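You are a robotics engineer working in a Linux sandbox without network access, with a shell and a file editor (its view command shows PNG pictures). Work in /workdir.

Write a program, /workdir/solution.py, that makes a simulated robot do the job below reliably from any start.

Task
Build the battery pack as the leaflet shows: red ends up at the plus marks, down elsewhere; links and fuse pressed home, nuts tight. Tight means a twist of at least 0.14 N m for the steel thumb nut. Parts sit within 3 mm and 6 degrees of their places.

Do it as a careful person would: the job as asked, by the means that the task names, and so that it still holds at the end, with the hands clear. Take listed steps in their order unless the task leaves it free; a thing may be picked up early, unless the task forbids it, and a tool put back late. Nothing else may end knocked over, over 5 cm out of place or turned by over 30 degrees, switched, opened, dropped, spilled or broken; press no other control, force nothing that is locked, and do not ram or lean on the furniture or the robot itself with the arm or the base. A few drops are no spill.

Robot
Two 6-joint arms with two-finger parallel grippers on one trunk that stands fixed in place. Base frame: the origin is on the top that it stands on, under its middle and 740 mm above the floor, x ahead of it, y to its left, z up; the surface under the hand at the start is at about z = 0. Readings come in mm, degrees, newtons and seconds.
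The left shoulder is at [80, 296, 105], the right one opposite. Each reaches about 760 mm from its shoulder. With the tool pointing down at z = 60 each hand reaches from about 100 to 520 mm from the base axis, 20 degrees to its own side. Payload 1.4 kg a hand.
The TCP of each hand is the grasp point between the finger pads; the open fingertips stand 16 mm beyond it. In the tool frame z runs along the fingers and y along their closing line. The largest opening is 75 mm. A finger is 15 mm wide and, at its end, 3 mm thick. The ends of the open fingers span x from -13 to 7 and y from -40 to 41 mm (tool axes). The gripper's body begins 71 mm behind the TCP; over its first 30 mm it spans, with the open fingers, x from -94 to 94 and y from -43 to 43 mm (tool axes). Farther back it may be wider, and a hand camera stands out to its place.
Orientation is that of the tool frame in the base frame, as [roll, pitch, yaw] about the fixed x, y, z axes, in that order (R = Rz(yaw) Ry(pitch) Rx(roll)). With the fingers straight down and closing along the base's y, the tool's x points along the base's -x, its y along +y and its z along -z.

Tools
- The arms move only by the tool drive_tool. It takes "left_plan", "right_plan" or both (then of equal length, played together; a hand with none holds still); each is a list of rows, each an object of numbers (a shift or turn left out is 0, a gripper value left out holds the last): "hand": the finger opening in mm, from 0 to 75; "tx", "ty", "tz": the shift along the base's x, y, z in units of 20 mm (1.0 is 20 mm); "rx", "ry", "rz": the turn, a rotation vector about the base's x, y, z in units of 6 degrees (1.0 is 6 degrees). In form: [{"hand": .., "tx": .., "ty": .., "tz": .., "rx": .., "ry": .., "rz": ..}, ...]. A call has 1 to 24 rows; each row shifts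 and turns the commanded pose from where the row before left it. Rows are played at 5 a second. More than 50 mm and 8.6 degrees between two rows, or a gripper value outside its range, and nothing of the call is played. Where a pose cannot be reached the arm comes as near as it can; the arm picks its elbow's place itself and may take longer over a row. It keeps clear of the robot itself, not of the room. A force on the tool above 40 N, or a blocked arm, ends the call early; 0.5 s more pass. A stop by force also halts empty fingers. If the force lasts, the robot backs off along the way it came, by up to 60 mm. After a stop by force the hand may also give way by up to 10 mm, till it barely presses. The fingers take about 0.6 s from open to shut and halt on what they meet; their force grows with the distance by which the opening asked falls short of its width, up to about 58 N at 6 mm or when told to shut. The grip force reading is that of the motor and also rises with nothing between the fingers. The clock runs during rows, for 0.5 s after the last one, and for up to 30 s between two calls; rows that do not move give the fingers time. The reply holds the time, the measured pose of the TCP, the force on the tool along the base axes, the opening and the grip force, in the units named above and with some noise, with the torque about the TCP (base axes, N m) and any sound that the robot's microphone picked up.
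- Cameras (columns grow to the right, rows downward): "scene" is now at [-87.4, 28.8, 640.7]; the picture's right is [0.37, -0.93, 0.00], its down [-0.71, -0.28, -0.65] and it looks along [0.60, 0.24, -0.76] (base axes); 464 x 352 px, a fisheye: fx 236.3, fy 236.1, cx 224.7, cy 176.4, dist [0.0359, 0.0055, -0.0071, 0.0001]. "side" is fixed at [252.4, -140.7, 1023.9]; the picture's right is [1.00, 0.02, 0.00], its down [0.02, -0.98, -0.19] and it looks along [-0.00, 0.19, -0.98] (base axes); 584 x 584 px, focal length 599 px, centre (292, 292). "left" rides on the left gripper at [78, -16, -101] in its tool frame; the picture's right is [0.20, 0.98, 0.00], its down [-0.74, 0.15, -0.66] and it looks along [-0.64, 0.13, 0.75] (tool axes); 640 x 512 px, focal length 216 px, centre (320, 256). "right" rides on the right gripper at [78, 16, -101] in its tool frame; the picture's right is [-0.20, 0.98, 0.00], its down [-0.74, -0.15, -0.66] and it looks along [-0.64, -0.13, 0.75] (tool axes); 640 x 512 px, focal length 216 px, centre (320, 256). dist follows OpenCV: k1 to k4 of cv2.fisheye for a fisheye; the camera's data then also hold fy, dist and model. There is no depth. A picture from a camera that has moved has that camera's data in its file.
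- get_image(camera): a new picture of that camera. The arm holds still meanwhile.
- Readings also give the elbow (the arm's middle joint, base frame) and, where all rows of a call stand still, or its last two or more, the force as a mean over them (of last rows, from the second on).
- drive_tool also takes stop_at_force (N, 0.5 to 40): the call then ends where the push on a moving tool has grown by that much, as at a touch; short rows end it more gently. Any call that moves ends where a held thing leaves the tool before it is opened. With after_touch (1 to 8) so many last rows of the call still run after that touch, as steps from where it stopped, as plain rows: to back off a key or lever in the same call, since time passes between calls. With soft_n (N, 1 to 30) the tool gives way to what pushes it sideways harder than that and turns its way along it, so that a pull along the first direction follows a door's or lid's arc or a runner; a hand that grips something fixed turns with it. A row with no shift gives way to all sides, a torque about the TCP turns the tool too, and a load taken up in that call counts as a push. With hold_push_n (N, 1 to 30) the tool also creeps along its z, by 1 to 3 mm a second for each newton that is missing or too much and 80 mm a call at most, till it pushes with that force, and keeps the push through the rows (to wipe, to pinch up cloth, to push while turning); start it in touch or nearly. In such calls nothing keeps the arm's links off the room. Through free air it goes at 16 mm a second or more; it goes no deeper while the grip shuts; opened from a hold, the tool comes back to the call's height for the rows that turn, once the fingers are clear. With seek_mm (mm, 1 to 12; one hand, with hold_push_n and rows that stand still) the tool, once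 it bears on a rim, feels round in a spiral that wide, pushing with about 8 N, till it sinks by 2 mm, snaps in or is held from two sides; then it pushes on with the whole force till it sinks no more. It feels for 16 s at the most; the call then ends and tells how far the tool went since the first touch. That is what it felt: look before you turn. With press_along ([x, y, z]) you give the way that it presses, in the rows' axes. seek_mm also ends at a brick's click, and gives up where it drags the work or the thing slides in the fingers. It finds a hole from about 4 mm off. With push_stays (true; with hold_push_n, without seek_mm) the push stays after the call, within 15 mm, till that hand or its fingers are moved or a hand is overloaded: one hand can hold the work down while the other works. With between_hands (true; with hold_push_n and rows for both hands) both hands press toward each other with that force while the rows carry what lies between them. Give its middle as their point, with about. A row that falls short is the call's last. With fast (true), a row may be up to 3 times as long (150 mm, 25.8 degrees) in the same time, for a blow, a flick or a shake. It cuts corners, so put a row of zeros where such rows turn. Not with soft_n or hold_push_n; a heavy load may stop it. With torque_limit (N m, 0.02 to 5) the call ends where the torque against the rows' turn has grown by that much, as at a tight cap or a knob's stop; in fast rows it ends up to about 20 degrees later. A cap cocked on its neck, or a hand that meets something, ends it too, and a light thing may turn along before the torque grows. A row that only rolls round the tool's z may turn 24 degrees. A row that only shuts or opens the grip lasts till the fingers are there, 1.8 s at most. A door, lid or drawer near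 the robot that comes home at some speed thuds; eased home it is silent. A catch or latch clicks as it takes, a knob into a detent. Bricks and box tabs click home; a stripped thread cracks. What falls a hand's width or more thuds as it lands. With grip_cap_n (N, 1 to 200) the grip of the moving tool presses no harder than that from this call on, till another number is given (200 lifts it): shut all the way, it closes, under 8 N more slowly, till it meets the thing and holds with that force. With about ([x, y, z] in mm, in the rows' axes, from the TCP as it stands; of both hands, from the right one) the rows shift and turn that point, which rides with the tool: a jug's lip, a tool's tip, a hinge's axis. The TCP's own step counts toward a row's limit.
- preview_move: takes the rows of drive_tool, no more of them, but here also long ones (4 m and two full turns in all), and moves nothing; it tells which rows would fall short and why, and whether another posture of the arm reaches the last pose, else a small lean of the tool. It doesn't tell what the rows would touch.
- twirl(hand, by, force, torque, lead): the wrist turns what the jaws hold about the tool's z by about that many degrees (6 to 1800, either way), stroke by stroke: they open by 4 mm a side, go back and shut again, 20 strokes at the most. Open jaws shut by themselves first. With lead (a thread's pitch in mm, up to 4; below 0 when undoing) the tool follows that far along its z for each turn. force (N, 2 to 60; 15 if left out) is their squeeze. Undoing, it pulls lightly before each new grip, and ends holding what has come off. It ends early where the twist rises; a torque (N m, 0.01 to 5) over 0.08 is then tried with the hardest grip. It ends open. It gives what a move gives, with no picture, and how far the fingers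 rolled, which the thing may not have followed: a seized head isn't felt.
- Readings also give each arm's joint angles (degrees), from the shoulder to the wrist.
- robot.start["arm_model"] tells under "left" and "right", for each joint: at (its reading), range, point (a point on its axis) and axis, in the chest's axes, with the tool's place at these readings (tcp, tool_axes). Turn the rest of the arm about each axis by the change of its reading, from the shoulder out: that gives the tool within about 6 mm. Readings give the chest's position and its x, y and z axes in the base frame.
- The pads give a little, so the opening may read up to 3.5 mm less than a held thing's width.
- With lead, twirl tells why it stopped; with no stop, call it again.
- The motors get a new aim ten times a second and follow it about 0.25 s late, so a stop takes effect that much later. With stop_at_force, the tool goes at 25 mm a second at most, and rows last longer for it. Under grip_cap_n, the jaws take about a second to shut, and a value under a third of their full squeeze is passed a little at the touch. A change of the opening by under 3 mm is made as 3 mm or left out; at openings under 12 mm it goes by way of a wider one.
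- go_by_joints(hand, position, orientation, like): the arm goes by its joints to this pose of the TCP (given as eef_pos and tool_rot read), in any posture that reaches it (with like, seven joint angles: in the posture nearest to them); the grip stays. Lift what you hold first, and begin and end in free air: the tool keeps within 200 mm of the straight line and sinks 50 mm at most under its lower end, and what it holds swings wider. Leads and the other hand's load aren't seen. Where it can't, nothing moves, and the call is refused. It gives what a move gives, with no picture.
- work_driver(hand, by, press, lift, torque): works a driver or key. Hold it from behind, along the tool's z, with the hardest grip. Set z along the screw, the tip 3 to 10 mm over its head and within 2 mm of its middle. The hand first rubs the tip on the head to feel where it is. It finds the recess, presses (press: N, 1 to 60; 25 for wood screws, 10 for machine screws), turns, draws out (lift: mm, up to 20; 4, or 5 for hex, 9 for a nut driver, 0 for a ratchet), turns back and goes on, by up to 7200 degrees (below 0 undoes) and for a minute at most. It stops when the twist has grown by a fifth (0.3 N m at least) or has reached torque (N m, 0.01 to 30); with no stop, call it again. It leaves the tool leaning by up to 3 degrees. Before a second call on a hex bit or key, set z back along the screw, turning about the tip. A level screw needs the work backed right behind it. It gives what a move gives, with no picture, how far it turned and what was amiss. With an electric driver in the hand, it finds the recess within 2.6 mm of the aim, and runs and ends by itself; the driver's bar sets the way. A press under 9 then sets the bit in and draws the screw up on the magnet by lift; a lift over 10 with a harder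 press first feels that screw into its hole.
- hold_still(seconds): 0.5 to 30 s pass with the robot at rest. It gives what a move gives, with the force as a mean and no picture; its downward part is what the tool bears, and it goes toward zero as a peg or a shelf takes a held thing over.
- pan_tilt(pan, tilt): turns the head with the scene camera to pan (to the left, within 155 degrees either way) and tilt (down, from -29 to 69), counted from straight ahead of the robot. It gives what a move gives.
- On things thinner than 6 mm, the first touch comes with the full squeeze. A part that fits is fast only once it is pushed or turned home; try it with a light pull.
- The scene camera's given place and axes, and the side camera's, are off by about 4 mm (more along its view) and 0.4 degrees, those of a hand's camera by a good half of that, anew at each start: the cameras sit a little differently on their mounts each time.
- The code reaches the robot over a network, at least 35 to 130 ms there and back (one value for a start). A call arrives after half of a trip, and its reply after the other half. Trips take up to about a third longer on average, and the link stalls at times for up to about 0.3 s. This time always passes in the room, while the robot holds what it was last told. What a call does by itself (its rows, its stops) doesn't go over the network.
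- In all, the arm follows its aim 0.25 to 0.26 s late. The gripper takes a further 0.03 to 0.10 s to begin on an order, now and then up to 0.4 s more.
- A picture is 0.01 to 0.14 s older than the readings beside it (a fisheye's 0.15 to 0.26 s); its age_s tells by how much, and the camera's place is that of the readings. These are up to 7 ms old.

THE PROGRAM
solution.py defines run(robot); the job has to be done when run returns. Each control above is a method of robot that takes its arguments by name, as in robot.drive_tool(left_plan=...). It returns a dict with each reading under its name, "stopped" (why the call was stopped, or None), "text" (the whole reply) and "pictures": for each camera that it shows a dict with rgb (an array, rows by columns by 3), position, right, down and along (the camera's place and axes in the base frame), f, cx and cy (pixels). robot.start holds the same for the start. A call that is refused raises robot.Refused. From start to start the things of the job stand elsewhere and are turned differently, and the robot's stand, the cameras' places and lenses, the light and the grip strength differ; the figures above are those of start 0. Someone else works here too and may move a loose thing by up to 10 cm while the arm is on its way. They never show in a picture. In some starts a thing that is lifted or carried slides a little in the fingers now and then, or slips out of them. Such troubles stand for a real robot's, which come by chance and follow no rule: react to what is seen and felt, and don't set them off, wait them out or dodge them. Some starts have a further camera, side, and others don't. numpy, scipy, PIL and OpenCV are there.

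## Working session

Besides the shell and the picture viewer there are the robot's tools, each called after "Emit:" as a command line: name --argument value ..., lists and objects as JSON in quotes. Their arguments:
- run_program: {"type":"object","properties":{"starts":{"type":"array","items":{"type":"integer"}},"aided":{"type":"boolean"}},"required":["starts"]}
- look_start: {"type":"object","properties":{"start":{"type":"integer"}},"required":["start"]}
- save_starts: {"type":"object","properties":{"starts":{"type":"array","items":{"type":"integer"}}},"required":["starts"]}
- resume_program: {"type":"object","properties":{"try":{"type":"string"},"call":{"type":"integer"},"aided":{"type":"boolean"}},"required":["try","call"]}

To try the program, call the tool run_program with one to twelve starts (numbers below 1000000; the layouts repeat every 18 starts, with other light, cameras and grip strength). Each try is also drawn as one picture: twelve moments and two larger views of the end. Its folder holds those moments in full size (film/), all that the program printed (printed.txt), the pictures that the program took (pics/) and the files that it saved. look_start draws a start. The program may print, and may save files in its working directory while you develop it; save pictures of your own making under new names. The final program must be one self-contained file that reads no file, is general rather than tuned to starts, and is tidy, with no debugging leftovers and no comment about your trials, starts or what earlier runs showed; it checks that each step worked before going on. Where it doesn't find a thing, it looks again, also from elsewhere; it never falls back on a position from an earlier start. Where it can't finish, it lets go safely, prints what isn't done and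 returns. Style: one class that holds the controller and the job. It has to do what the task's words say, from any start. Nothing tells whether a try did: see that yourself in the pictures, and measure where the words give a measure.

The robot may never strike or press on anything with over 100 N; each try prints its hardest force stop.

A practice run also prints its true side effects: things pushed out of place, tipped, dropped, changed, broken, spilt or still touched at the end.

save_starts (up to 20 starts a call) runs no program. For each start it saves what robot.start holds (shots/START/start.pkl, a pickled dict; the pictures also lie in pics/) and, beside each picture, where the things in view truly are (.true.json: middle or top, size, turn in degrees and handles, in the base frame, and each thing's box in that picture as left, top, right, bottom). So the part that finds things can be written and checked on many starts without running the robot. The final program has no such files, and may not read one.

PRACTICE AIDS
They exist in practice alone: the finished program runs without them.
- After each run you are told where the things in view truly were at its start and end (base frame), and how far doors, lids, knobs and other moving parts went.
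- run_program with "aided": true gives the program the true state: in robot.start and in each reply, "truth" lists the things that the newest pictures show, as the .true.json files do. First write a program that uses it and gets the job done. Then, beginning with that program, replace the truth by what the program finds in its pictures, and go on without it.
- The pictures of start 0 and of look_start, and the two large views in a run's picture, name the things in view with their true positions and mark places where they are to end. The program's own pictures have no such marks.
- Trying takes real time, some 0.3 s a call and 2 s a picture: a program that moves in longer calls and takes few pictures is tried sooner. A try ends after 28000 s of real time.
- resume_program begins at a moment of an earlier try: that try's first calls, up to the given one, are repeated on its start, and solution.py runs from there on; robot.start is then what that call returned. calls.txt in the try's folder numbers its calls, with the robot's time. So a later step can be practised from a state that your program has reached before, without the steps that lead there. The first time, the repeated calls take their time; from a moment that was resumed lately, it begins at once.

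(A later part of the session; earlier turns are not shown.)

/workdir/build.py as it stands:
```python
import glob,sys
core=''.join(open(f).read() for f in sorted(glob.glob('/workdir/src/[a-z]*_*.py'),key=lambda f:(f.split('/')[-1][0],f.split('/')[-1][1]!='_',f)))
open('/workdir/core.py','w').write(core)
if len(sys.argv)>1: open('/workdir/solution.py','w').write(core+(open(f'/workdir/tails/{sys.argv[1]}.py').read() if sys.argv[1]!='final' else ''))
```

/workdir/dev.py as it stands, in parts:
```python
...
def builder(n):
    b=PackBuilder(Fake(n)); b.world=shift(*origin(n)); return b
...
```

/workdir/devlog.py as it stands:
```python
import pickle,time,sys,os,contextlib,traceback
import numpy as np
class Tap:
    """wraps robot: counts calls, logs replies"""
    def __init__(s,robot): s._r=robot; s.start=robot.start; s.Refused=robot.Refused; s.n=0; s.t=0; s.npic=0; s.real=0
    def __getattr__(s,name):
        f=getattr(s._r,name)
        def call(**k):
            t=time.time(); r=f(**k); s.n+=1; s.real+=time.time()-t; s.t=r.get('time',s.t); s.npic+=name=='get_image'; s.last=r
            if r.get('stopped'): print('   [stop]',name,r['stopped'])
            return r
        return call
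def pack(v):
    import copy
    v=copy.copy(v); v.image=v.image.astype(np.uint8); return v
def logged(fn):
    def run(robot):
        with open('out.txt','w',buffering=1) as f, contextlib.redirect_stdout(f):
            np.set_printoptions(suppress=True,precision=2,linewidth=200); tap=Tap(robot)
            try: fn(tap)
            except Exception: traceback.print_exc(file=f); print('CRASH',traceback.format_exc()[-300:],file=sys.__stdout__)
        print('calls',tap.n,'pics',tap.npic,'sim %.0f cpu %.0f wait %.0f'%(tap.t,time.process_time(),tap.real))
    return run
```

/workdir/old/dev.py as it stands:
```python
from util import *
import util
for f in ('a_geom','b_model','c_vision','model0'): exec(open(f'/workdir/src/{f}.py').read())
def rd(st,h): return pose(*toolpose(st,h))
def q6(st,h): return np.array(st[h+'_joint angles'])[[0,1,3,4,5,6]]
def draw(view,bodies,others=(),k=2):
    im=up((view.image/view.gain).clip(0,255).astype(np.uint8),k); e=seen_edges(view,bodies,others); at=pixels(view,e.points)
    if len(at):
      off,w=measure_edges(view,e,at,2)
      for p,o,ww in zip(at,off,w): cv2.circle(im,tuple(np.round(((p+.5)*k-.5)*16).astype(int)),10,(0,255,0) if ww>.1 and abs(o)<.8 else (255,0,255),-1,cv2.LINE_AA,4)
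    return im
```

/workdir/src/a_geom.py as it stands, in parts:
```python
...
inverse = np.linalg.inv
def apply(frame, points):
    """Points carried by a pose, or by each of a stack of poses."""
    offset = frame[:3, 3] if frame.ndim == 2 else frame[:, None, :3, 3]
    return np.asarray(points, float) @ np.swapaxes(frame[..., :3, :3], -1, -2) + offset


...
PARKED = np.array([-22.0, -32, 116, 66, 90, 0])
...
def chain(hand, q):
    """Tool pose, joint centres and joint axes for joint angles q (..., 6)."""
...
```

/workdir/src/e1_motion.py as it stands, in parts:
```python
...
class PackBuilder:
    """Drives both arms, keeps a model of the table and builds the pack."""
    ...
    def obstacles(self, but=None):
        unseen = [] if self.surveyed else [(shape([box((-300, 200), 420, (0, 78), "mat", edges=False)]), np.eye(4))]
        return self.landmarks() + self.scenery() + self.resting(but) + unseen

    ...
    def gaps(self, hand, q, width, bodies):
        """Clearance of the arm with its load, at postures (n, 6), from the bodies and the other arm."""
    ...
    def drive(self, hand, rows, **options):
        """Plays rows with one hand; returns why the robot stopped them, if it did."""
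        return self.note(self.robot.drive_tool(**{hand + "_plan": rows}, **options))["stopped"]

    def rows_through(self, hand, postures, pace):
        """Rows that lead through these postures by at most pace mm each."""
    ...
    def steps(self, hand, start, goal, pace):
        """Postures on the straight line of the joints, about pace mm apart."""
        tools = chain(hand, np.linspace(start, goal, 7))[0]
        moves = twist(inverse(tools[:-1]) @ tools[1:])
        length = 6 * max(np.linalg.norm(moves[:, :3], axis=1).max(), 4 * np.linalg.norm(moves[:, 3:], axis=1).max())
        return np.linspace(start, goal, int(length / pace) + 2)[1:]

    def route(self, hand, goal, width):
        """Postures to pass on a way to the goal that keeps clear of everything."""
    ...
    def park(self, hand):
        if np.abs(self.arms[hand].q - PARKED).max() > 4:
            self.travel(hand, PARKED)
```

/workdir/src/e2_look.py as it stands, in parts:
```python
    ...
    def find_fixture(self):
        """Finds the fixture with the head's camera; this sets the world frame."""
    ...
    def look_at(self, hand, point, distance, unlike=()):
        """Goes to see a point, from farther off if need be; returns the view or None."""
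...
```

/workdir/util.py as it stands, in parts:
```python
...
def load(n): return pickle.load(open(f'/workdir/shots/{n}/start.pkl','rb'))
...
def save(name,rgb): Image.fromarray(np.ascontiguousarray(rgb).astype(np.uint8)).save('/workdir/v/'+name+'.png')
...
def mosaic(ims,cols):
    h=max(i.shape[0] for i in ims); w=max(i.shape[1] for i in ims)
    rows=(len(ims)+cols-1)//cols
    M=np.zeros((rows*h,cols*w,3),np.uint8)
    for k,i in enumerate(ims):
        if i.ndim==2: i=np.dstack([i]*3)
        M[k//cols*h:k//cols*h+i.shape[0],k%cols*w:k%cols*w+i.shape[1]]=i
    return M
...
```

View /workdir/v/a.png

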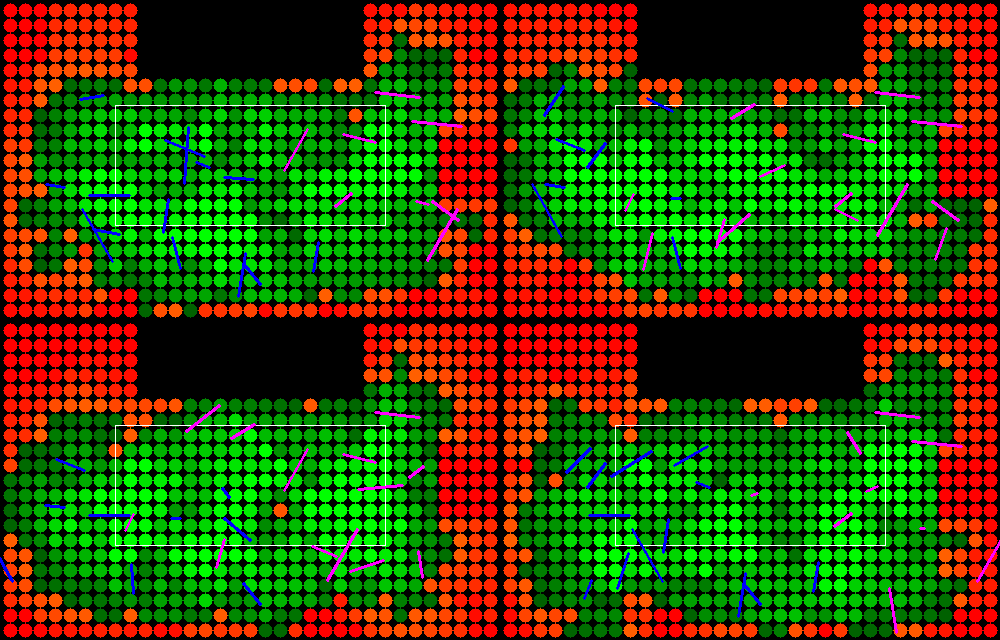

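Emit:
run_program --starts '[0,1,2,3,4,5,6,7,8,12,14,17]'

```text
start 0: the program ran to its end; ended at 76 s after 47 calls; force stops 0; side effects: none; picture: runs/010_start0/film.png
truly, at the start (base frame, mm): light blue lithium cell middle [248.0, 354.0, 9.0], turned 0.0 degrees; light blue lithium cell middle [297.0, 353.0, 9.0], turned 0.0 degrees; light blue lithium cell middle [205.0, 243.0, 33.0], turned 61.0 degrees; light blue lithium cell middle [243.0, 194.0, 43.0], turned -179.0 degrees; light blue lithium cell middle [452.0, 193.0, 43.0], turned 124.0 degrees; light blue lithium cell middle [402.0, 182.0, 43.0], turned 166.0 degrees; light blue lithium cell middle [469.0, 86.0, 33.0], turned 169.0 degrees; light blue lithium cell middle [404.0, 223.0, 43.0], turned -90.0 degrees; white cell holder middle [253.0, 40.0, 22.0], turned -90.0 degrees; black spacer middle [472.0, -139.0, 7.0], turned 28.0 degrees; black spacer middle [454.0, -166.0, 17.0], turned -126.0 degrees; protection board middle [426.0, -39.0, 23.0], turned 93.0 degrees; orange link middle [320.0, -187.0, 17.0], turned 177.0 degrees; orange link middle [365.0, -279.0, 7.0], turned 170.0 degrees; orange link middle [78.0, -96.0, 7.0], turned -86.0 degrees; orange link middle [126.0, -213.0, 7.0], turned 177.0 degrees
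truly, at the end (base frame, mm): light blue lithium cell middle [248.0, 354.0, 9.0], turned 0.0 degrees; light blue lithium cell middle [297.0, 353.0, 9.0], turned 0.0 degrees; light blue lithium cell middle [205.0, 243.0, 33.0], turned 61.0 degrees; light blue lithium cell middle [243.0, 194.0, 43.0], turned -179.0 degrees; light blue lithium cell middle [452.0, 193.0, 43.0], turned 124.0 degrees; light blue lithium cell middle [402.0, 182.0, 43.0], turned 166.0 degrees; light blue lithium cell middle [469.0, 86.0, 33.0], turned 169.0 degrees; light blue lithium cell middle [404.0, 223.0, 43.0], turned -90.0 degrees; white cell holder middle [253.0, 40.0, 22.0], turned -90.0 degrees; black spacer middle [472.0, -139.0, 7.0], turned 28.0 degrees; black spacer middle [454.0, -166.0, 17.0], turned -126.0 degrees; protection board middle [426.0, -39.0, 23.0], turned 93.0 degrees; orange link middle [320.0, -187.0, 17.0], turned 177.0 degrees; orange link middle [365.0, -279.0, 7.0], turned 170.0 degrees; orange link middle [78.0, -96.0, 7.0], turned -86.0 degrees; orange link middle [126.0, -213.0, 7.0], turned 177.0 degrees
calls 47 pics 21 sim 76 cpu 4 wait 81

start 1: the program ran to its end; ended at 87 s after 47 calls; force stops 0; side effects: none; picture: runs/010_start1/film.png
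truly, at the start (base frame, mm): light blue lithium cell middle [274.0, 126.0, 43.0], turned 48.0 degrees; light blue lithium cell middle [416.0, 225.0, 33.0], turned 57.0 degrees; light blue lithium cell middle [244.0, 277.0, 33.0], turned 98.0 degrees; light blue lithium cell middle [235.0, 143.0, 43.0], turned -4.0 degrees; light blue lithium cell middle [308.0, 217.0, 43.0], turned -90.0 degrees; light blue lithium cell middle [421.0, 112.0, 33.0], turned -39.0 degrees; light blue lithium cell middle [382.0, 131.0, 43.0], turned 67.0 degrees; light blue lithium cell middle [364.0, 95.0, 43.0], turned -178.0 degrees; white cell holder middle [203.0, -10.0, 22.0], turned -90.0 degrees; black spacer middle [364.0, -185.0, 17.0], turned -90.0 degrees; black spacer middle [327.0, -210.0, 17.0], turned -135.0 degrees; protection board middle [375.0, -10.0, 25.0], turned -90.0 degrees; orange link middle [155.0, -148.0, 13.0], turned -180.0 degrees; orange link middle [338.0, -300.0, 12.0], turned -110.0 degrees; orange link middle [276.0, -323.0, 7.0], turned -56.0 degrees; orange link middle [145.0, -258.0, 12.0], turned -177.0 degrees
truly, at the end (base frame, mm): light blue lithium cell middle [274.0, 126.0, 43.0], turned 48.0 degrees; light blue lithium cell middle [416.0, 225.0, 33.0], turned 57.0 degrees; light blue lithium cell middle [244.0, 277.0, 33.0], turned 98.0 degrees; light blue lithium cell middle [235.0, 143.0, 43.0], turned -4.0 degrees; light blue lithium cell middle [308.0, 217.0, 43.0], turned -90.0 degrees; light blue lithium cell middle [421.0, 112.0, 33.0], turned -39.0 degrees; light blue lithium cell middle [382.0, 131.0, 43.0], turned 67.0 degrees; light blue lithium cell middle [364.0, 95.0, 43.0], turned -178.0 degrees; white cell holder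 middle [203.0, -10.0, 22.0], turned -90.0 degrees; black spacer middle [364.0, -185.0, 17.0], turned -90.0 degrees; black spacer middle [327.0, -210.0, 17.0], turned -135.0 degrees; protection board middle [375.0, -10.0, 25.0], turned -90.0 degrees; orange link middle [155.0, -148.0, 13.0], turned -180.0 degrees; orange link middle [338.0, -300.0, 12.0], turned -110.0 degrees; orange link middle [276.0, -323.0, 7.0], turned -56.0 degrees; orange link middle [145.0, -258.0, 12.0], turned -177.0 degrees
calls 47 pics 20 sim 87 cpu 5 wait 88

start 2: the program ran to its end; ended at 96 s after 49 calls; force stops 0; side effects: none; picture: runs/010_start2/film.png
truly, at the start (base frame, mm): light blue lithium cell middle [157.0, 216.0, 33.0], turned -172.0 degrees; light blue lithium cell middle [324.0, 229.0, 33.0], turned -121.0 degrees; light blue lithium cell middle [168.0, 168.0, 43.0], turned 29.0 degrees; light blue lithium cell middle [174.0, 82.0, 43.0], turned 89.0 degrees; light blue lithium cell middle [431.0, 139.0, 33.0], turned -92.0 degrees; light blue lithium cell middle [321.0, 72.0, 43.0], turned 80.0 degrees; light blue lithium cell middle [388.0, 151.0, 43.0], turned 17.0 degrees; light blue lithium cell middle [428.0, 102.0, 33.0], turned -71.0 degrees; white cell holder middle [203.0, -60.0, 22.0], turned -90.0 degrees; black spacer middle [433.0, -19.0, 7.0], turned -38.0 degrees; black spacer middle [366.0, 50.0, 17.0], turned -167.0 degrees; protection board middle [375.0, -60.0, 25.0], turned -90.0 degrees; orange link middle [66.0, -164.0, 7.0], turned 28.0 degrees; orange link middle [334.0, -383.0, 7.0], turned 177.0 degrees; orange link middle [239.0, -188.0, 17.0], turned -24.0 degrees; steel thumb nut middle [332.0, -260.0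, 17.0], turned 150.0 degrees
truly, at the end (base frame, mm): light blue lithium cell middle [157.0, 216.0, 33.0], turned -172.0 degrees; light blue lithium cell middle [324.0, 229.0, 33.0], turned -121.0 degrees; light blue lithium cell middle [168.0, 168.0, 43.0], turned 29.0 degrees; light blue lithium cell middle [174.0, 82.0, 43.0], turned 89.0 degrees; light blue lithium cell middle [431.0, 139.0, 33.0], turned -92.0 degrees; light blue lithium cell middle [321.0, 72.0, 43.0], turned 80.0 degrees; light blue lithium cell middle [388.0, 151.0, 43.0], turned 17.0 degrees; light blue lithium cell middle [428.0, 102.0, 33.0], turned -71.0 degrees; white cell holder middle [203.0, -60.0, 22.0], turned -90.0 degrees; black spacer middle [433.0, -19.0, 7.0], turned -38.0 degrees; black spacer middle [366.0, 50.0, 17.0], turned -167.0 degrees; protection board middle [375.0, -60.0, 25.0], turned -90.0 degrees; orange link middle [66.0, -164.0, 7.0], turned 28.0 degrees; orange link middle [334.0, -383.0, 7.0], turned 177.0 degrees; orange link middle [239.0, -188.0, 17.0], turned -24.0 degrees; orange link middle [152.0, -365.0, 7.0], turned 112.0 degrees
calls 49 pics 21 sim 95 cpu 5 wait 97

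start 3: the program ran to its end; ended at 93 s after 49 calls; force stops 0; side effects: none; picture: runs/010_start3/film.png
truly, at the start (base frame, mm): light blue lithium cell middle [224.0, 8.0, 43.0], turned -4.0 degrees; light blue lithium cell middle [312.0, 23.0, 43.0], turned 38.0 degrees; light blue lithium cell middle [222.0, 91.0, 43.0], turned -134.0 degrees; light blue lithium cell middle [241.0, -27.0, 43.0], turned 45.0 degrees; light blue lithium cell middle [358.0, 67.0, 43.0], turned -90.0 degrees; light blue lithium cell middle [333.0, -46.0, 43.0], turned 89.0 degrees; light blue lithium cell middle [367.0, -40.0, 43.0], turned 41.0 degrees; light blue lithium cell middle [443.0, 2.0, 43.0], turned -172.0 degrees; white cell holder middle [253.0, -160.0, 22.0], turned -90.0 degrees; black spacer middle [468.0, -295.0, 7.0], turned -77.0 degrees; black spacer middle [387.0, -373.0, 17.0], turned 79.0 degrees; protection board middle [460.0, -117.0, 16.0], turned -89.0 degrees; orange link middle [287.0, -299.0, 17.0], turned -51.0 degrees; orange link middle [338.0, -440.0, 7.0], turned -93.0 degrees; orange link middle [149.0, -334.0, 7.0], turned 148.0 degrees; orange link middle [217.0, -532.0, 7.0], turned -130.0 degrees
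truly, at the end (base frame, mm): light blue lithium cell middle [224.0, 8.0, 43.0], turned -4.0 degrees; light blue lithium cell middle [312.0, 23.0, 43.0], turned 38.0 degrees; light blue lithium cell middle [222.0, 91.0, 43.0], turned -134.0 degrees; light blue lithium cell middle [241.0, -27.0, 43.0], turned 45.0 degrees; light blue lithium cell middle [358.0, 67.0, 43.0], turned -90.0 degrees; light blue lithium cell middle [333.0, -46.0, 43.0], turned 89.0 degrees; light blue lithium cell middle [367.0, -40.0, 43.0], turned 41.0 degrees; light blue lithium cell middle [443.0, 2.0, 43.0], turned -172.0 degrees; white cell holder middle [253.0, -160.0, 22.0], turned -90.0 degrees; black spacer middle [468.0, -295.0, 7.0], turned -77.0 degrees; black spacer middle [387.0, -373.0, 17.0], turned 79.0 degrees; protection board middle [460.0, -117.0, 16.0], turned -89.0 degrees; orange link middle [287.0, -299.0, 17.0], turned -51.0 degrees; orange link middle [338.0, -440.0, 7.0], turned -93.0 degrees; orange link middle [149.0, -334.0, 7.0], turned 148.0 degrees; orange link middle [217.0, -532.0, 7.0], turned -130.0 degrees
calls 49 pics 21 sim 93 cpu 4 wait 93

start 4: the program ran to its end; ended at 84 s after 48 calls; force stops 0; side effects: none; picture: runs/010_start4/film.png
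truly, at the start (base frame, mm): light blue lithium cell middle [227.0, 229.0, 43.0], turned 35.0 degrees; light blue lithium cell middle [175.0, 186.0, 9.0], turned -90.0 degrees; light blue lithium cell middle [201.0, 297.0, 9.0], turned 23.0 degrees; light blue lithium cell middle [358.0, 255.0, 43.0], turned 172.0 degrees; light blue lithium cell middle [469.0, 177.0, 33.0], turned -169.0 degrees; light blue lithium cell middle [427.0, 123.0, 43.0], turned -159.0 degrees; light blue lithium cell middle [448.0, -123.0, 43.0], turned -46.0 degrees; light blue lithium cell middle [478.0, 124.0, 33.0], turned 174.0 degrees; white cell holder middle [253.0, -10.0, 22.0], turned -90.0 degrees; black spacer middle [476.0, 34.0, 7.0], turned -177.0 degrees; black spacer middle [453.0, -228.0, 17.0], turned 126.0 degrees; protection board middle [425.0, -10.0, 25.0], turned -90.0 degrees; orange link middle [194.0, -186.0, 12.0], turned 180.0 degrees; orange link middle [343.0, -302.0, 9.0], turned -75.0 degrees; orange link middle [318.0, -205.0, 17.0], turned -174.0 degrees; orange link middle [200.0, -269.0, 12.0], turned 180.0 degrees
truly, at the end (base frame, mm): light blue lithium cell middle [227.0, 229.0, 43.0], turned 35.0 degrees; light blue lithium cell middle [175.0, 186.0, 9.0], turned -90.0 degrees; light blue lithium cell middle [201.0, 297.0, 9.0], turned 23.0 degrees; light blue lithium cell middle [358.0, 255.0, 43.0], turned 172.0 degrees; light blue lithium cell middle [469.0, 177.0, 33.0], turned -169.0 degrees; light blue lithium cell middle [427.0, 123.0, 43.0], turned -159.0 degrees; light blue lithium cell middle [448.0, -123.0, 43.0], turned -46.0 degrees; light blue lithium cell middle [478.0, 124.0, 33.0], turned 174.0 degrees; white cell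 holder middle [253.0, -10.0, 22.0], turned -90.0 degrees; black spacer middle [476.0, 34.0, 7.0], turned -177.0 degrees; black spacer middle [453.0, -228.0, 17.0], turned 126.0 degrees; protection board middle [425.0, -10.0, 25.0], turned -90.0 degrees; orange link middle [194.0, -186.0, 12.0], turned 180.0 degrees; orange link middle [343.0, -302.0, 9.0], turned -75.0 degrees; orange link middle [318.0, -205.0, 17.0], turned -174.0 degrees; orange link middle [200.0, -269.0, 12.0], turned 180.0 degrees
calls 48 pics 21 sim 84 cpu 5 wait 89

start 5: the program ran to its end; ended at 83 s after 48 calls; force stops 0; side effects: none; picture: runs/010_start5/film.png
truly, at the start (base frame, mm): light blue lithium cell middle [238.0, 202.0, 43.0], turned 165.0 degrees; light blue lithium cell middle [185.0, 241.0, 43.0], turned -123.0 degrees; light blue lithium cell middle [151.0, 290.0, 33.0], turned 13.0 degrees; light blue lithium cell middle [374.0, 376.0, 33.0], turned -177.0 degrees; light blue lithium cell middle [283.0, 201.0, 43.0], turned -141.0 degrees; light blue lithium cell middle [429.0, 291.0, 33.0], turned -80.0 degrees; light blue lithium cell middle [359.0, 203.0, 43.0], turned -174.0 degrees; light blue lithium cell middle [416.0, 211.0, 33.0], turned 120.0 degrees; white cell holder middle [203.0, 90.0, 22.0], turned -90.0 degrees; black spacer middle [380.0, -38.0, 17.0], turned 179.0 degrees; black spacer middle [380.0, -121.0, 17.0], turned 62.0 degrees; protection board middle [375.0, 90.0, 25.0], turned -90.0 degrees; orange link middle [352.0, -252.0, 7.0], turned -10.0 degrees; orange link middle [68.0, -86.0, 7.0], turned -114.0 degrees; orange link middle [185.0, -73.0, 17.0], turned -69.0 degrees; orange link middle [246.0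, -200.0, 9.0], turned -105.0 degrees
truly, at the end (base frame, mm): light blue lithium cell middle [238.0, 202.0, 43.0], turned 165.0 degrees; light blue lithium cell middle [185.0, 241.0, 43.0], turned -123.0 degrees; light blue lithium cell middle [151.0, 290.0, 33.0], turned 13.0 degrees; light blue lithium cell middle [374.0, 376.0, 33.0], turned -177.0 degrees; light blue lithium cell middle [283.0, 201.0, 43.0], turned -141.0 degrees; light blue lithium cell middle [429.0, 291.0, 33.0], turned -80.0 degrees; light blue lithium cell middle [359.0, 203.0, 43.0], turned -174.0 degrees; light blue lithium cell middle [416.0, 211.0, 33.0], turned 120.0 degrees; white cell holder middle [203.0, 90.0, 22.0], turned -90.0 degrees; black spacer middle [380.0, -38.0, 17.0], turned 179.0 degrees; black spacer middle [380.0, -121.0, 17.0], turned 62.0 degrees; protection board middle [375.0, 90.0, 25.0], turned -90.0 degrees; orange link middle [352.0, -252.0, 7.0], turned -10.0 degrees; orange link middle [68.0, -86.0, 7.0], turned -114.0 degrees; orange link middle [185.0, -73.0, 17.0], turned -69.0 degrees; orange link middle [246.0, -200.0, 9.0], turned -105.0 degrees
calls 48 pics 21 sim 83 cpu 5 wait 87

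start 6: the program ran to its end; ended at 82 s after 49 calls; force stops 0; side effects: none; picture: runs/010_start6/film.png
truly, at the start (base frame, mm): light blue lithium cell middle [262.0, 54.0, 43.0], turned 93.0 degrees; light blue lithium cell middle [232.0, 184.0, 43.0], turned 123.0 degrees; light blue lithium cell middle [346.0, 251.0, 9.0], turned 180.0 degrees; light blue lithium cell middle [173.0, 114.0, 9.0], turned 90.0 degrees; light blue lithium cell middle [445.0, 104.0, 43.0], turned -55.0 degrees; light blue lithium cell middle [454.0, 158.0, 43.0], turned 21.0 degrees; light blue lithium cell middle [357.0, 167.0, 43.0], turned -177.0 degrees; light blue lithium cell middle [494.0, 53.0, 9.0], turned 92.0 degrees; white cell holder middle [253.0, -60.0, 22.0], turned -90.0 degrees; black spacer middle [378.0, -263.0, 17.0], turned 114.0 degrees; black spacer middle [345.0, -257.0, 17.0], turned 88.0 degrees; protection board middle [465.0, -138.0, 14.0], turned -94.0 degrees; orange link middle [354.0, -323.0, 17.0], turned -86.0 degrees; orange link middle [225.0, -197.0, 17.0], turned 172.0 degrees; orange link middle [283.0, -182.0, 17.0], turned -94.0 degrees; orange link middle [169.0, -331.0, 7.0], turned 13.0 degrees
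truly, at the end (base frame, mm): light blue lithium cell middle [262.0, 54.0, 43.0], turned 93.0 degrees; light blue lithium cell middle [232.0, 184.0, 43.0], turned 123.0 degrees; light blue lithium cell middle [346.0, 251.0, 9.0], turned 180.0 degrees; light blue lithium cell middle [173.0, 114.0, 9.0], turned 90.0 degrees; light blue lithium cell middle [445.0, 104.0, 43.0], turned -55.0 degrees; light blue lithium cell middle [454.0, 158.0, 43.0], turned 21.0 degrees; light blue lithium cell middle [357.0, 167.0, 43.0], turned -177.0 degrees; light blue lithium cell middle [494.0, 53.0, 9.0], turned 92.0 degrees; white cell holder middle [253.0, -60.0, 22.0], turned -90.0 degrees; black spacer middle [378.0, -263.0, 17.0], turned 114.0 degrees; black spacer middle [345.0, -257.0, 17.0], turned 88.0 degrees; protection board middle [465.0, -138.0, 14.0], turned -94.0 degrees; orange link middle [354.0, -323.0, 17.0], turned -86.0 degrees; orange link middle [225.0, -197.0, 17.0], turned 172.0 degrees; orange link middle [283.0, -182.0, 17.0], turned -94.0 degrees; orange link middle [169.0, -331.0, 7.0], turned 13.0 degrees
calls 49 pics 21 sim 82 cpu 4 wait 83

start 7: the program ran to its end; ended at 89 s after 49 calls; force stops 0; side effects: none; picture: runs/010_start7/film.png
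truly, at the start (base frame, mm): light blue lithium cell middle [286.0, 180.0, 33.0], turned -74.0 degrees; light blue lithium cell middle [266.0, 10.0, 43.0], turned 2.0 degrees; light blue lithium cell middle [172.0, 28.0, 43.0], turned -132.0 degrees; light blue lithium cell middle [222.0, 15.0, 43.0], turned -90.0 degrees; light blue lithium cell middle [308.0, 117.0, 43.0], turned -90.0 degrees; light blue lithium cell middle [400.0, 120.0, 43.0], turned 99.0 degrees; light blue lithium cell middle [396.0, 35.0, 43.0], turned -169.0 degrees; light blue lithium cell middle [310.0, 39.0, 43.0], turned -10.0 degrees; white cell holder middle [203.0, -110.0, 22.0], turned -90.0 degrees; black spacer middle [417.0, -310.0, 7.0], turned -151.0 degrees; black spacer middle [426.0, -125.0, 7.0], turned 38.0 degrees; protection board middle [375.0, -110.0, 25.0], turned -90.0 degrees; orange link middle [333.0, -353.0, 17.0], turned 22.0 degrees; orange link middle [238.0, -303.0, 17.0], turned -95.0 degrees; orange link middle [271.0, -429.0, 7.0], turned 168.0 degrees; orange link middle [178.0, -400.0, 7.0], turned -86.0 degrees
truly, at the end (base frame, mm): light blue lithium cell middle [286.0, 180.0, 33.0], turned -74.0 degrees; light blue lithium cell middle [266.0, 10.0, 43.0], turned 2.0 degrees; light blue lithium cell middle [172.0, 28.0, 43.0], turned -132.0 degrees; light blue lithium cell middle [222.0, 15.0, 43.0], turned -90.0 degrees; light blue lithium cell middle [308.0, 117.0, 43.0], turned -90.0 degrees; light blue lithium cell middle [400.0, 120.0, 43.0], turned 99.0 degrees; light blue lithium cell middle [396.0, 35.0, 43.0], turned -169.0 degrees; light blue lithium cell middle [310.0, 39.0, 43.0], turned -10.0 degrees; white cell holder middle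 [203.0, -110.0, 22.0], turned -90.0 degrees; black spacer middle [417.0, -310.0, 7.0], turned -151.0 degrees; black spacer middle [426.0, -125.0, 7.0], turned 38.0 degrees; protection board middle [375.0, -110.0, 25.0], turned -90.0 degrees; orange link middle [333.0, -353.0, 17.0], turned 22.0 degrees; orange link middle [238.0, -303.0, 17.0], turned -95.0 degrees; orange link middle [271.0, -429.0, 7.0], turned 168.0 degrees; orange link middle [178.0, -400.0, 7.0], turned -86.0 degrees
calls 49 pics 21 sim 89 cpu 5 wait 92

start 8: the program ran to its end; ended at 85 s after 49 calls; force stops 0; side effects: none; picture: runs/010_start8/film.png
truly, at the start (base frame, mm): light blue lithium cell middle [213.0, 421.0, 33.0], turned 126.0 degrees; light blue lithium cell middle [254.0, 397.0, 43.0], turned -60.0 degrees; light blue lithium cell middle [298.0, 454.0, 9.0], turned -1.0 degrees; light blue lithium cell middle [372.0, 402.0, 43.0], turned -137.0 degrees; light blue lithium cell middle [407.0, 290.0, 43.0], turned 2.0 degrees; light blue lithium cell middle [448.0, 308.0, 43.0], turned 157.0 degrees; light blue lithium cell middle [342.0, 276.0, 43.0], turned 173.0 degrees; light blue lithium cell middle [476.0, 231.0, 33.0], turned -107.0 degrees; white cell holder middle [253.0, 140.0, 22.0], turned -90.0 degrees; black spacer middle [387.0, -70.0, 17.0], turned -176.0 degrees; black spacer middle [464.0, -85.0, 6.0], turned -89.0 degrees; protection board middle [425.0, 140.0, 25.0], turned -90.0 degrees; orange link middle [295.0, -45.0, 17.0], turned -60.0 degrees; orange link middle [314.0, -143.0, 7.0], turned -101.0 degrees; orange link middle [136.0, -64.0, 7.0], turned 112.0 degrees; orange link middle [177.0, -148.0, 7.0],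 turned 151.0 degrees
truly, at the end (base frame, mm): light blue lithium cell middle [213.0, 421.0, 33.0], turned 126.0 degrees; light blue lithium cell middle [254.0, 397.0, 43.0], turned -60.0 degrees; light blue lithium cell middle [298.0, 454.0, 9.0], turned -1.0 degrees; light blue lithium cell middle [372.0, 402.0, 43.0], turned -137.0 degrees; light blue lithium cell middle [407.0, 290.0, 43.0], turned 2.0 degrees; light blue lithium cell middle [448.0, 308.0, 43.0], turned 157.0 degrees; light blue lithium cell middle [342.0, 276.0, 43.0], turned 173.0 degrees; light blue lithium cell middle [476.0, 231.0, 33.0], turned -107.0 degrees; white cell holder middle [253.0, 140.0, 22.0], turned -90.0 degrees; black spacer middle [387.0, -70.0, 17.0], turned -176.0 degrees; black spacer middle [464.0, -85.0, 6.0], turned -89.0 degrees; protection board middle [425.0, 140.0, 25.0], turned -90.0 degrees; orange link middle [295.0, -45.0, 17.0], turned -60.0 degrees; orange link middle [314.0, -143.0, 7.0], turned -101.0 degrees; orange link middle [136.0, -64.0, 7.0], turned 112.0 degrees; orange link middle [177.0, -148.0, 7.0], turned 151.0 degrees
calls 49 pics 21 sim 85 cpu 5 wait 87

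start 12: the program ran to its end; ended at 3 s after 3 calls; force stops 0; side effects: none; picture: runs/010_start12/film.png
truly, at the start (base frame, mm): light blue lithium cell middle [246.0, 202.0, 43.0], turned -46.0 degrees; light blue lithium cell middle [242.0, 44.0, 43.0], turned 83.0 degrees; light blue lithium cell middle [468.0, 178.0, 33.0], turned 167.0 degrees; light blue lithium cell middle [201.0, 71.0, 33.0], turned 135.0 degrees; light blue lithium cell middle [358.0, 167.0, 43.0], turned -90.0 degrees; light blue lithium cell middle [358.0, 123.0, 43.0], turned -90.0 degrees; light blue lithium cell middle [404.0, 167.0, 43.0], turned -90.0 degrees; light blue lithium cell middle [400.0, -173.0, 43.0], turned -178.0 degrees; white cell holder middle [253.0, -60.0, 22.0], turned -90.0 degrees; black spacer middle [461.0, 117.0, 7.0], turned -138.0 degrees; black spacer middle [447.0, -187.0, 17.0], turned 97.0 degrees; protection board middle [439.0, 10.0, 24.0], turned -79.0 degrees; orange link middle [138.0, -170.0, 7.0], turned 114.0 degrees; orange link middle [309.0, -207.0, 17.0], turned 24.0 degrees; orange link middle [317.0, -346.0, 7.0], turned 83.0 degrees; orange link middle [303.0, -393.0, 7.0], turned -77.0 degrees
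truly, at the end (base frame, mm): light blue lithium cell middle [246.0, 202.0, 43.0], turned -46.0 degrees; light blue lithium cell middle [242.0, 44.0, 43.0], turned 83.0 degrees; light blue lithium cell middle [468.0, 178.0, 33.0], turned 167.0 degrees; light blue lithium cell middle [201.0, 71.0, 33.0], turned 135.0 degrees; light blue lithium cell middle [358.0, 167.0, 43.0], turned -90.0 degrees; light blue lithium cell middle [358.0, 123.0, 43.0], turned -90.0 degrees; light blue lithium cell middle [404.0, 167.0, 43.0], turned -90.0 degrees; light blue lithium cell middle [400.0, -173.0, 43.0], turned -178.0 degrees; white cell holder middle [253.0, -60.0, 22.0], turned -90.0 degrees; black spacer middle [461.0, 117.0, 7.0], turned -138.0 degrees; black spacer middle [447.0, -187.0, 17.0], turned 97.0 degrees; protection board middle [439.0, 10.0, 24.0], turned -79.0 degrees; orange link middle [138.0, -170.0, 7.0], turned 114.0 degrees; orange link middle [309.0, -207.0, 17.0], turned 24.0 degrees; orange link middle [317.0, -346.0, 7.0], turned 83.0 degrees; orange link middle [303.0, -393.0, 7.0], turned -77.0 degrees
CRASH  ~~~~~~~~~~~^^^^^^^^^^^^^^
  File "solution.py", line 1345, in travel
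    raise Setback("the %s hand was stopped on its way: %s" % (hand, stopped))
<run_path>.Setback: the left hand was stopped on its way: stopped in row 3 (left hand): the arm was blocked; the commanded pose is now the measured one

calls 3 pics 1 sim 3 cpu 1 wait 3

start 14: the program ran to its end; ended at 82 s after 47 calls; force stops 0; side effects: none; picture: runs/010_start14/film.png
truly, at the start (base frame, mm): light blue lithium cell middle [220.0, 320.0, 43.0], turned 168.0 degrees; light blue lithium cell middle [349.0, 455.0, 9.0], turned -180.0 degrees; light blue lithium cell middle [443.0, 383.0, 43.0], turned -177.0 degrees; light blue lithium cell middle [370.0, 266.0, 43.0], turned 68.0 degrees; light blue lithium cell middle [478.0, 94.0, 33.0], turned 79.0 degrees; light blue lithium cell middle [470.0, 230.0, 33.0], turned 28.0 degrees; light blue lithium cell middle [487.0, 278.0, 15.0], turned 97.0 degrees; white cell holder middle [253.0, 140.0, 22.0], turned -90.0 degrees; black spacer middle [340.0, -23.0, 17.0], turned 127.0 degrees; black spacer middle [333.0, 284.0, 17.0], turned 0.0 degrees; protection board middle [425.0, 140.0, 25.0], turned -90.0 degrees; orange link middle [158.0, 40.0, 7.0], turned -144.0 degrees; orange link middle [393.0, -116.0, 17.0], turned 84.0 degrees; orange link middle [206.0, -62.0, 14.0], turned -180.0 degrees; orange link middle [92.0, -95.0, 7.0], turned 179.0 degrees; steel thumb nut middle [420.0, 3.0, 17.0], turned 167.0 degrees
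truly, at the end (base frame, mm): light blue lithium cell middle [220.0, 320.0, 43.0], turned 168.0 degrees; light blue lithium cell middle [349.0, 455.0, 9.0], turned -180.0 degrees; light blue lithium cell middle [443.0, 383.0, 43.0], turned -177.0 degrees; light blue lithium cell middle [219.0, 454.0, 9.0], turned 180.0 degrees; light blue lithium cell middle [370.0, 266.0, 43.0], turned 68.0 degrees; light blue lithium cell middle [478.0, 94.0, 33.0], turned 79.0 degrees; light blue lithium cell middle [470.0, 230.0, 33.0], turned 28.0 degrees; light blue lithium cell middle [487.0, 278.0, 15.0], turned 97.0 degrees; white cell holder middle [253.0, 140.0, 22.0], turned -90.0 degrees; black spacer middle [340.0, -23.0, 17.0], turned 127.0 degrees; black spacer middle [333.0, 284.0, 17.0], turned 0.0 degrees; protection board middle [425.0, 140.0, 25.0], turned -90.0 degrees; orange link middle [158.0, 40.0, 7.0], turned -144.0 degrees; orange link middle [393.0, -116.0, 17.0], turned 84.0 degrees; orange link middle [206.0, -62.0, 14.0], turned -180.0 degrees; orange link middle [92.0, -95.0, 7.0], turned 179.0 degrees
calls 47 pics 20 sim 82 cpu 5 wait 85

start 17: the program ran to its end; ended at 77 s after 48 calls; force stops 0; side effects: none; picture: runs/010_start17/film.png
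truly, at the start (base frame, mm): light blue lithium cell middle [233.0, 285.0, 43.0], turned -26.0 degrees; light blue lithium cell middle [239.0, 191.0, 43.0], turned 106.0 degrees; light blue lithium cell middle [384.0, 329.0, 33.0], turned 5.0 degrees; light blue lithium cell middle [456.0, 324.0, 33.0], turned -168.0 degrees; light blue lithium cell middle [404.0, 267.0, 43.0], turned -71.0 degrees; light blue lithium cell middle [354.0, 182.0, 43.0], turned 79.0 degrees; light blue lithium cell middle [395.0, 166.0, 43.0], turned -4.0 degrees; light blue lithium cell middle [477.0, 67.0, 33.0], turned 114.0 degrees; white cell holder middle [253.0, 40.0, 22.0], turned -90.0 degrees; black spacer middle [444.0, 104.0, 17.0], turned 180.0 degrees; black spacer middle [411.0, 115.0, 17.0], turned -133.0 degrees; protection board middle [437.0, -73.0, 22.0], turned 100.0 degrees; orange link middle [399.0, -244.0, 9.0], turned -89.0 degrees; orange link middle [141.0, -61.0, 7.0], turned 37.0 degrees; orange link middle [202.0, -159.0, 7.0], turned 178.0 degrees; orange link middle [137.0, -205.0, 7.0], turned -175.0 degrees
truly, at the end (base frame, mm): light blue lithium cell middle [233.0, 285.0, 43.0], turned -26.0 degrees; light blue lithium cell middle [239.0, 191.0, 43.0], turned 106.0 degrees; light blue lithium cell middle [384.0, 329.0, 33.0], turned 5.0 degrees; light blue lithium cell middle [456.0, 324.0, 33.0], turned -168.0 degrees; light blue lithium cell middle [404.0, 267.0, 43.0], turned -71.0 degrees; light blue lithium cell middle [354.0, 182.0, 43.0], turned 79.0 degrees; light blue lithium cell middle [395.0, 166.0, 43.0], turned -4.0 degrees; light blue lithium cell middle [477.0, 67.0, 33.0], turned 114.0 degrees; white cell holder middle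 [253.0, 40.0, 22.0], turned -90.0 degrees; black spacer middle [444.0, 104.0, 17.0], turned 180.0 degrees; black spacer middle [411.0, 115.0, 17.0], turned -133.0 degrees; protection board middle [437.0, -73.0, 22.0], turned 100.0 degrees; orange link middle [399.0, -244.0, 9.0], turned -89.0 degrees; orange link middle [141.0, -61.0, 7.0], turned 37.0 degrees; orange link middle [202.0, -159.0, 7.0], turned 178.0 degrees; orange link middle [137.0, -205.0, 7.0], turned -175.0 degrees
calls 48 pics 21 sim 77 cpu 5 wait 83
```

```bash
cd /workdir && cat runs/010_start12/out.txt | head -8; cat runs/010_start12/calls.txt | cut -c1-300; ls runs/010_start12/ runs/010_start12/film; grep -c "reg True" runs/010_start*/out.txt; grep -h "reg False" runs/010_start*/out.txt | cut -c1-22 | tr '\n' ';'; for i in 0 1 2 3 4 5 6 7 8 14 17; do tail -2 runs/010_start$i/out.txt | cut -c1-40 | tr '\n' ' '; echo; done
```

```text
[345.24 -57.48  -0.     0.     0.     0.14]
   [stop] drive_tool stopped in row 3 (left hand): the arm was blocked; the commanded pose is now the measured one
Traceback (most recent call last):
  File "/workdir/devlog.py", line 20, in run
    try: fn(tap)
         ~~^^^^^
  File "solution.py", line 1532, in run
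    views=b.survey(20)
1 1.3 s pan_tilt
2 1.4 s get_image
3 3.1 s drive_tool
runs/010_start12/:
calls.txt
film
film.png
out.txt
pics
printed.txt
solution.py

runs/010_start12/film:
00_0s.png
01_0s.png
02_0s.png
03_1s.png
04_1s.png
05_1s.png
06_1s.png
07_1s.png
08_1s.png
09_3s.png
10_3s.png
11_3s.png
runs/010_start0/out.txt:19
runs/010_start1/out.txt:18
runs/010_start12/out.txt:0
runs/010_start14/out.txt:18
runs/010_start17/out.txt:19
runs/010_start2/out.txt:17
runs/010_start3/out.txt:19
runs/010_start4/out.txt:20
runs/010_start5/out.txt:20
runs/010_start6/out.txt:19
runs/010_start7/out.txt:19
runs/010_start8/out.txt:18
reg False 0.90 49 [ 0.;reg False 0.80 48 [ 0.;reg False 0.85 25 [-0.;reg False 0.84 14 [-0.;reg False 0.85 45 [ 0.;reg False 0.95 37 [ 0.;reg False 0.00 0 [ 0. ;reg False 0.06 93 [ 0.;reg False 0.96 40 [-0.;reg False 0.89 41 [-0.;reg False 0.34 109 [ 0;reg False 0.62 4 [-0. ;[-3.28  2.1  -1.65  0.    0.   -0.  ] [  [-0.52 -0.7   0.86  0.   -0.   -0.  ] [  
[-1.65  1.18  0.84 -0.   -0.    0.  ] [  [-2.86  0.24 -1.43 -0.    0.    0.  ] [- 
[-5.    1.19 -0.75  0.    0.    0.  ] [    -0.07   0.  ] 
[-0.41  0.79 -2.23 -0.    0.   -0.  ] [     0.08   0.02] 
[-0.06  0.32  2.12  0.    0.   -0.  ] [- [-1.32 -0.09 -2.95  0.    0.   -0.  ] [  
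  -0.01  -0.02] [-0.69 -0.44  1.29 -0.    0.   -0.  ] [  
[-2.21  1.83  1.87 -0.   -0.   -0.  ] [- [-2.05 -1.11 -0.3  -0.    0.    0.  ] [  
[-1.22  1.59 -0.84 -0.    0.   -0.  ] [- [-1.11 -1.37 -1.34  0.    0.    0.  ] [- 
[ 0.81 -0.69 -2.4  -0.    0.    0.  ] [     0.07  -0.01] 
[-0.2   0.49  3.11 -0.   -0.    0.  ] [- [-0.35 -1.49  1.86  0.   -0.   -0.  ] [  
[-2.05  2.17 -7.7   0.   -0.   -0.  ] [     0.06  -0.02] 
```

View /workdir/runs/010_start12/film.png

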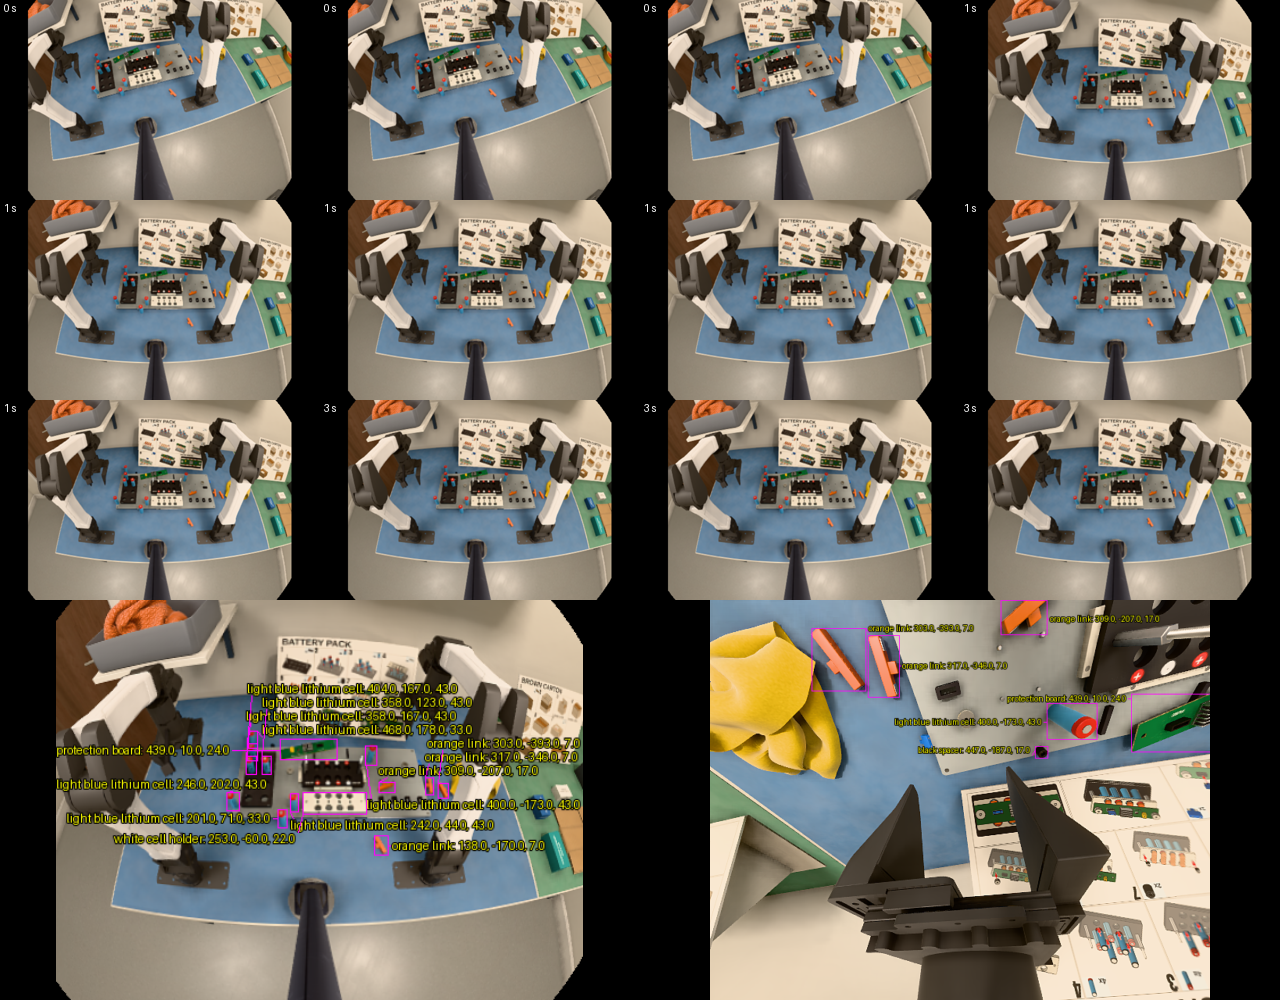

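```bash
cd /workdir && cat > t15.py <<'EOF'
from dev import *
for n in (12,4,6,10,16,2,7,3):
    b=builder(n); h='left'; a=b.arms[h]
    R=b.route(h,PARKED,75); stops=[a.q]+R
    path=[q for x,y in zip(stops,stops[1:]) for q in [*b.steps(h,x,y,30),y]]
    g=b.gaps(h,np.array([a.q]+path),75,b.obstacles())
    print(n,a.q,'via',R[:-1],g[:8],apply(inverse(b.world),chain(h,a.q)[1][3:5]).tolist() if n==12 else '')
    if n==12: print(np.array([[r[k] for k in r] for r in b.rows_through(h,path,45)[:5]]), np.array(path[:4]))
EOF
python t15.py; python -c "
from util import *
s=load(12); print(s.keys()); print(s['left_joint angles'])
save('a',mosaic([s['pictures'][k]['rgb'] for k in s['pictures'] if k in('left','side')],2))"
```

```text
12 [  0.4   4.  102.9  72.6  89.7   0.2] via [] [ 4.7  9.1 16.  16.  16.  16.  16. ] [[5.297809308057083, 358.13145915198896, 354.56900517514504], [5.943823902943166, 358.1273009922638, 280.67182899193153]]
[[-0.4  1.   0.9  0.  -1.   0.7]
 [-0.5  0.9  0.8  0.1 -1.   0.7]
 [-0.7  0.8  0.7  0.2 -1.   0.7]
 [-0.7  0.7  0.6  0.3 -0.9  0.7]
 [-0.8  0.6  0.5  0.3 -0.9  0.7]] [[ -4.1  -3.2 105.5  71.3  89.8   0.1]
 [ -8.6 -10.4 108.1  70.   89.8   0.1]
 [-13.1 -17.6 110.8  68.6  89.9   0.1]
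 [-17.5 -24.8 113.4  67.3  89.9   0. ]]
4 [11.4  3.7 99.2 77.  89.6 11.1] via [array([21.5,  0.9, 99.6, 71. , 81.8,  8.8])] [10.1 16.  16.  16.  16.  16.  15.6 16. ] 
6 [-36.1   0.4 102.5  76.9  89.9 -35.9] via [] [16. 16. 16. 16. 16. 16. 16. 16.] 
10 [-36.2   0.5 102.5  77.2  89.9 -35.8] via [] [16. 16. 16. 16. 16. 16. 16. 16.] 
16 [-36.1   0.5 102.8  76.7  89.7 -35.8] via [] [16. 16. 16. 16. 16. 16. 16. 16.] 
2 [ 0.5 -9.5 73.4 87.3 90.   0.7] via [] [-12.8  -6.8   0.7   9.6  16.   16.   16.   16. ] 
7 [ 0.5 -9.5 73.3 87.5 89.9  0.6] via [] [-12.5  -6.6   0.9   9.7  16.   16.   16.   16. ] 
3 [-36.2   0.6 101.   78.3  89.8 -35.8] via [] [16. 16. 16. 16. 16. 16. 16. 16.] 
dict_keys(['stopped', 'text', 'time', 'left_eef_pos', 'left_tool_rot', 'left_ft_force', 'left_torque', 'left_width', 'left_finger_force', 'left_joint angles', 'left_elbow', 'right_eef_pos', 'right_tool_rot', 'right_ft_force', 'right_torque', 'right_width', 'right_finger_force', 'right_joint angles', 'right_elbow', 'chest position', 'chest axes', 'head pan, tilt', 'pictures', 'arm_model'])
[0.4, 4.1, 0.0, 102.9, 72.5, 89.7, 0.1]
```

View /workdir/v/a.png

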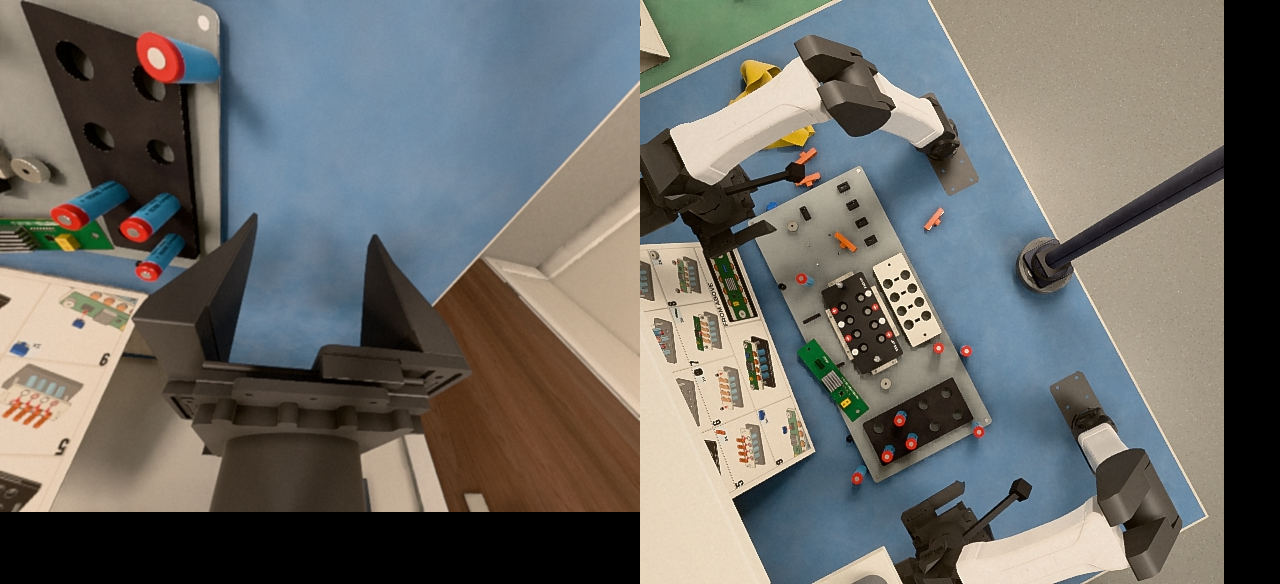

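```bash
cd /workdir && cat > tails/probe.py <<'EOF'

import sys; sys.path.insert(0,'/workdir')
from devlog import *
@logged
def run(robot):
    b=PackBuilder(robot); b.find_fixture(); h='left'; a=b.arms[h]
    path=[*b.steps(h,a.q,PARKED,30)]
    rows=b.rows_through(h,path,45)
    for r in rows[:4]:
        for k in range(2):
            b.drive(h,[{k:v/2 for k,v in r.items()}]); print(a.q,b.reply['left_ft_force'],b.reply['left_torque'],b.reply['time'])
    b.park(h)
    v=b.look_at(h,(0,0,30),200); v=b.look_at(h,(0,150,30),200); print(a.flaws)
EOF
python build.py probe
```

```text
(no output)
```

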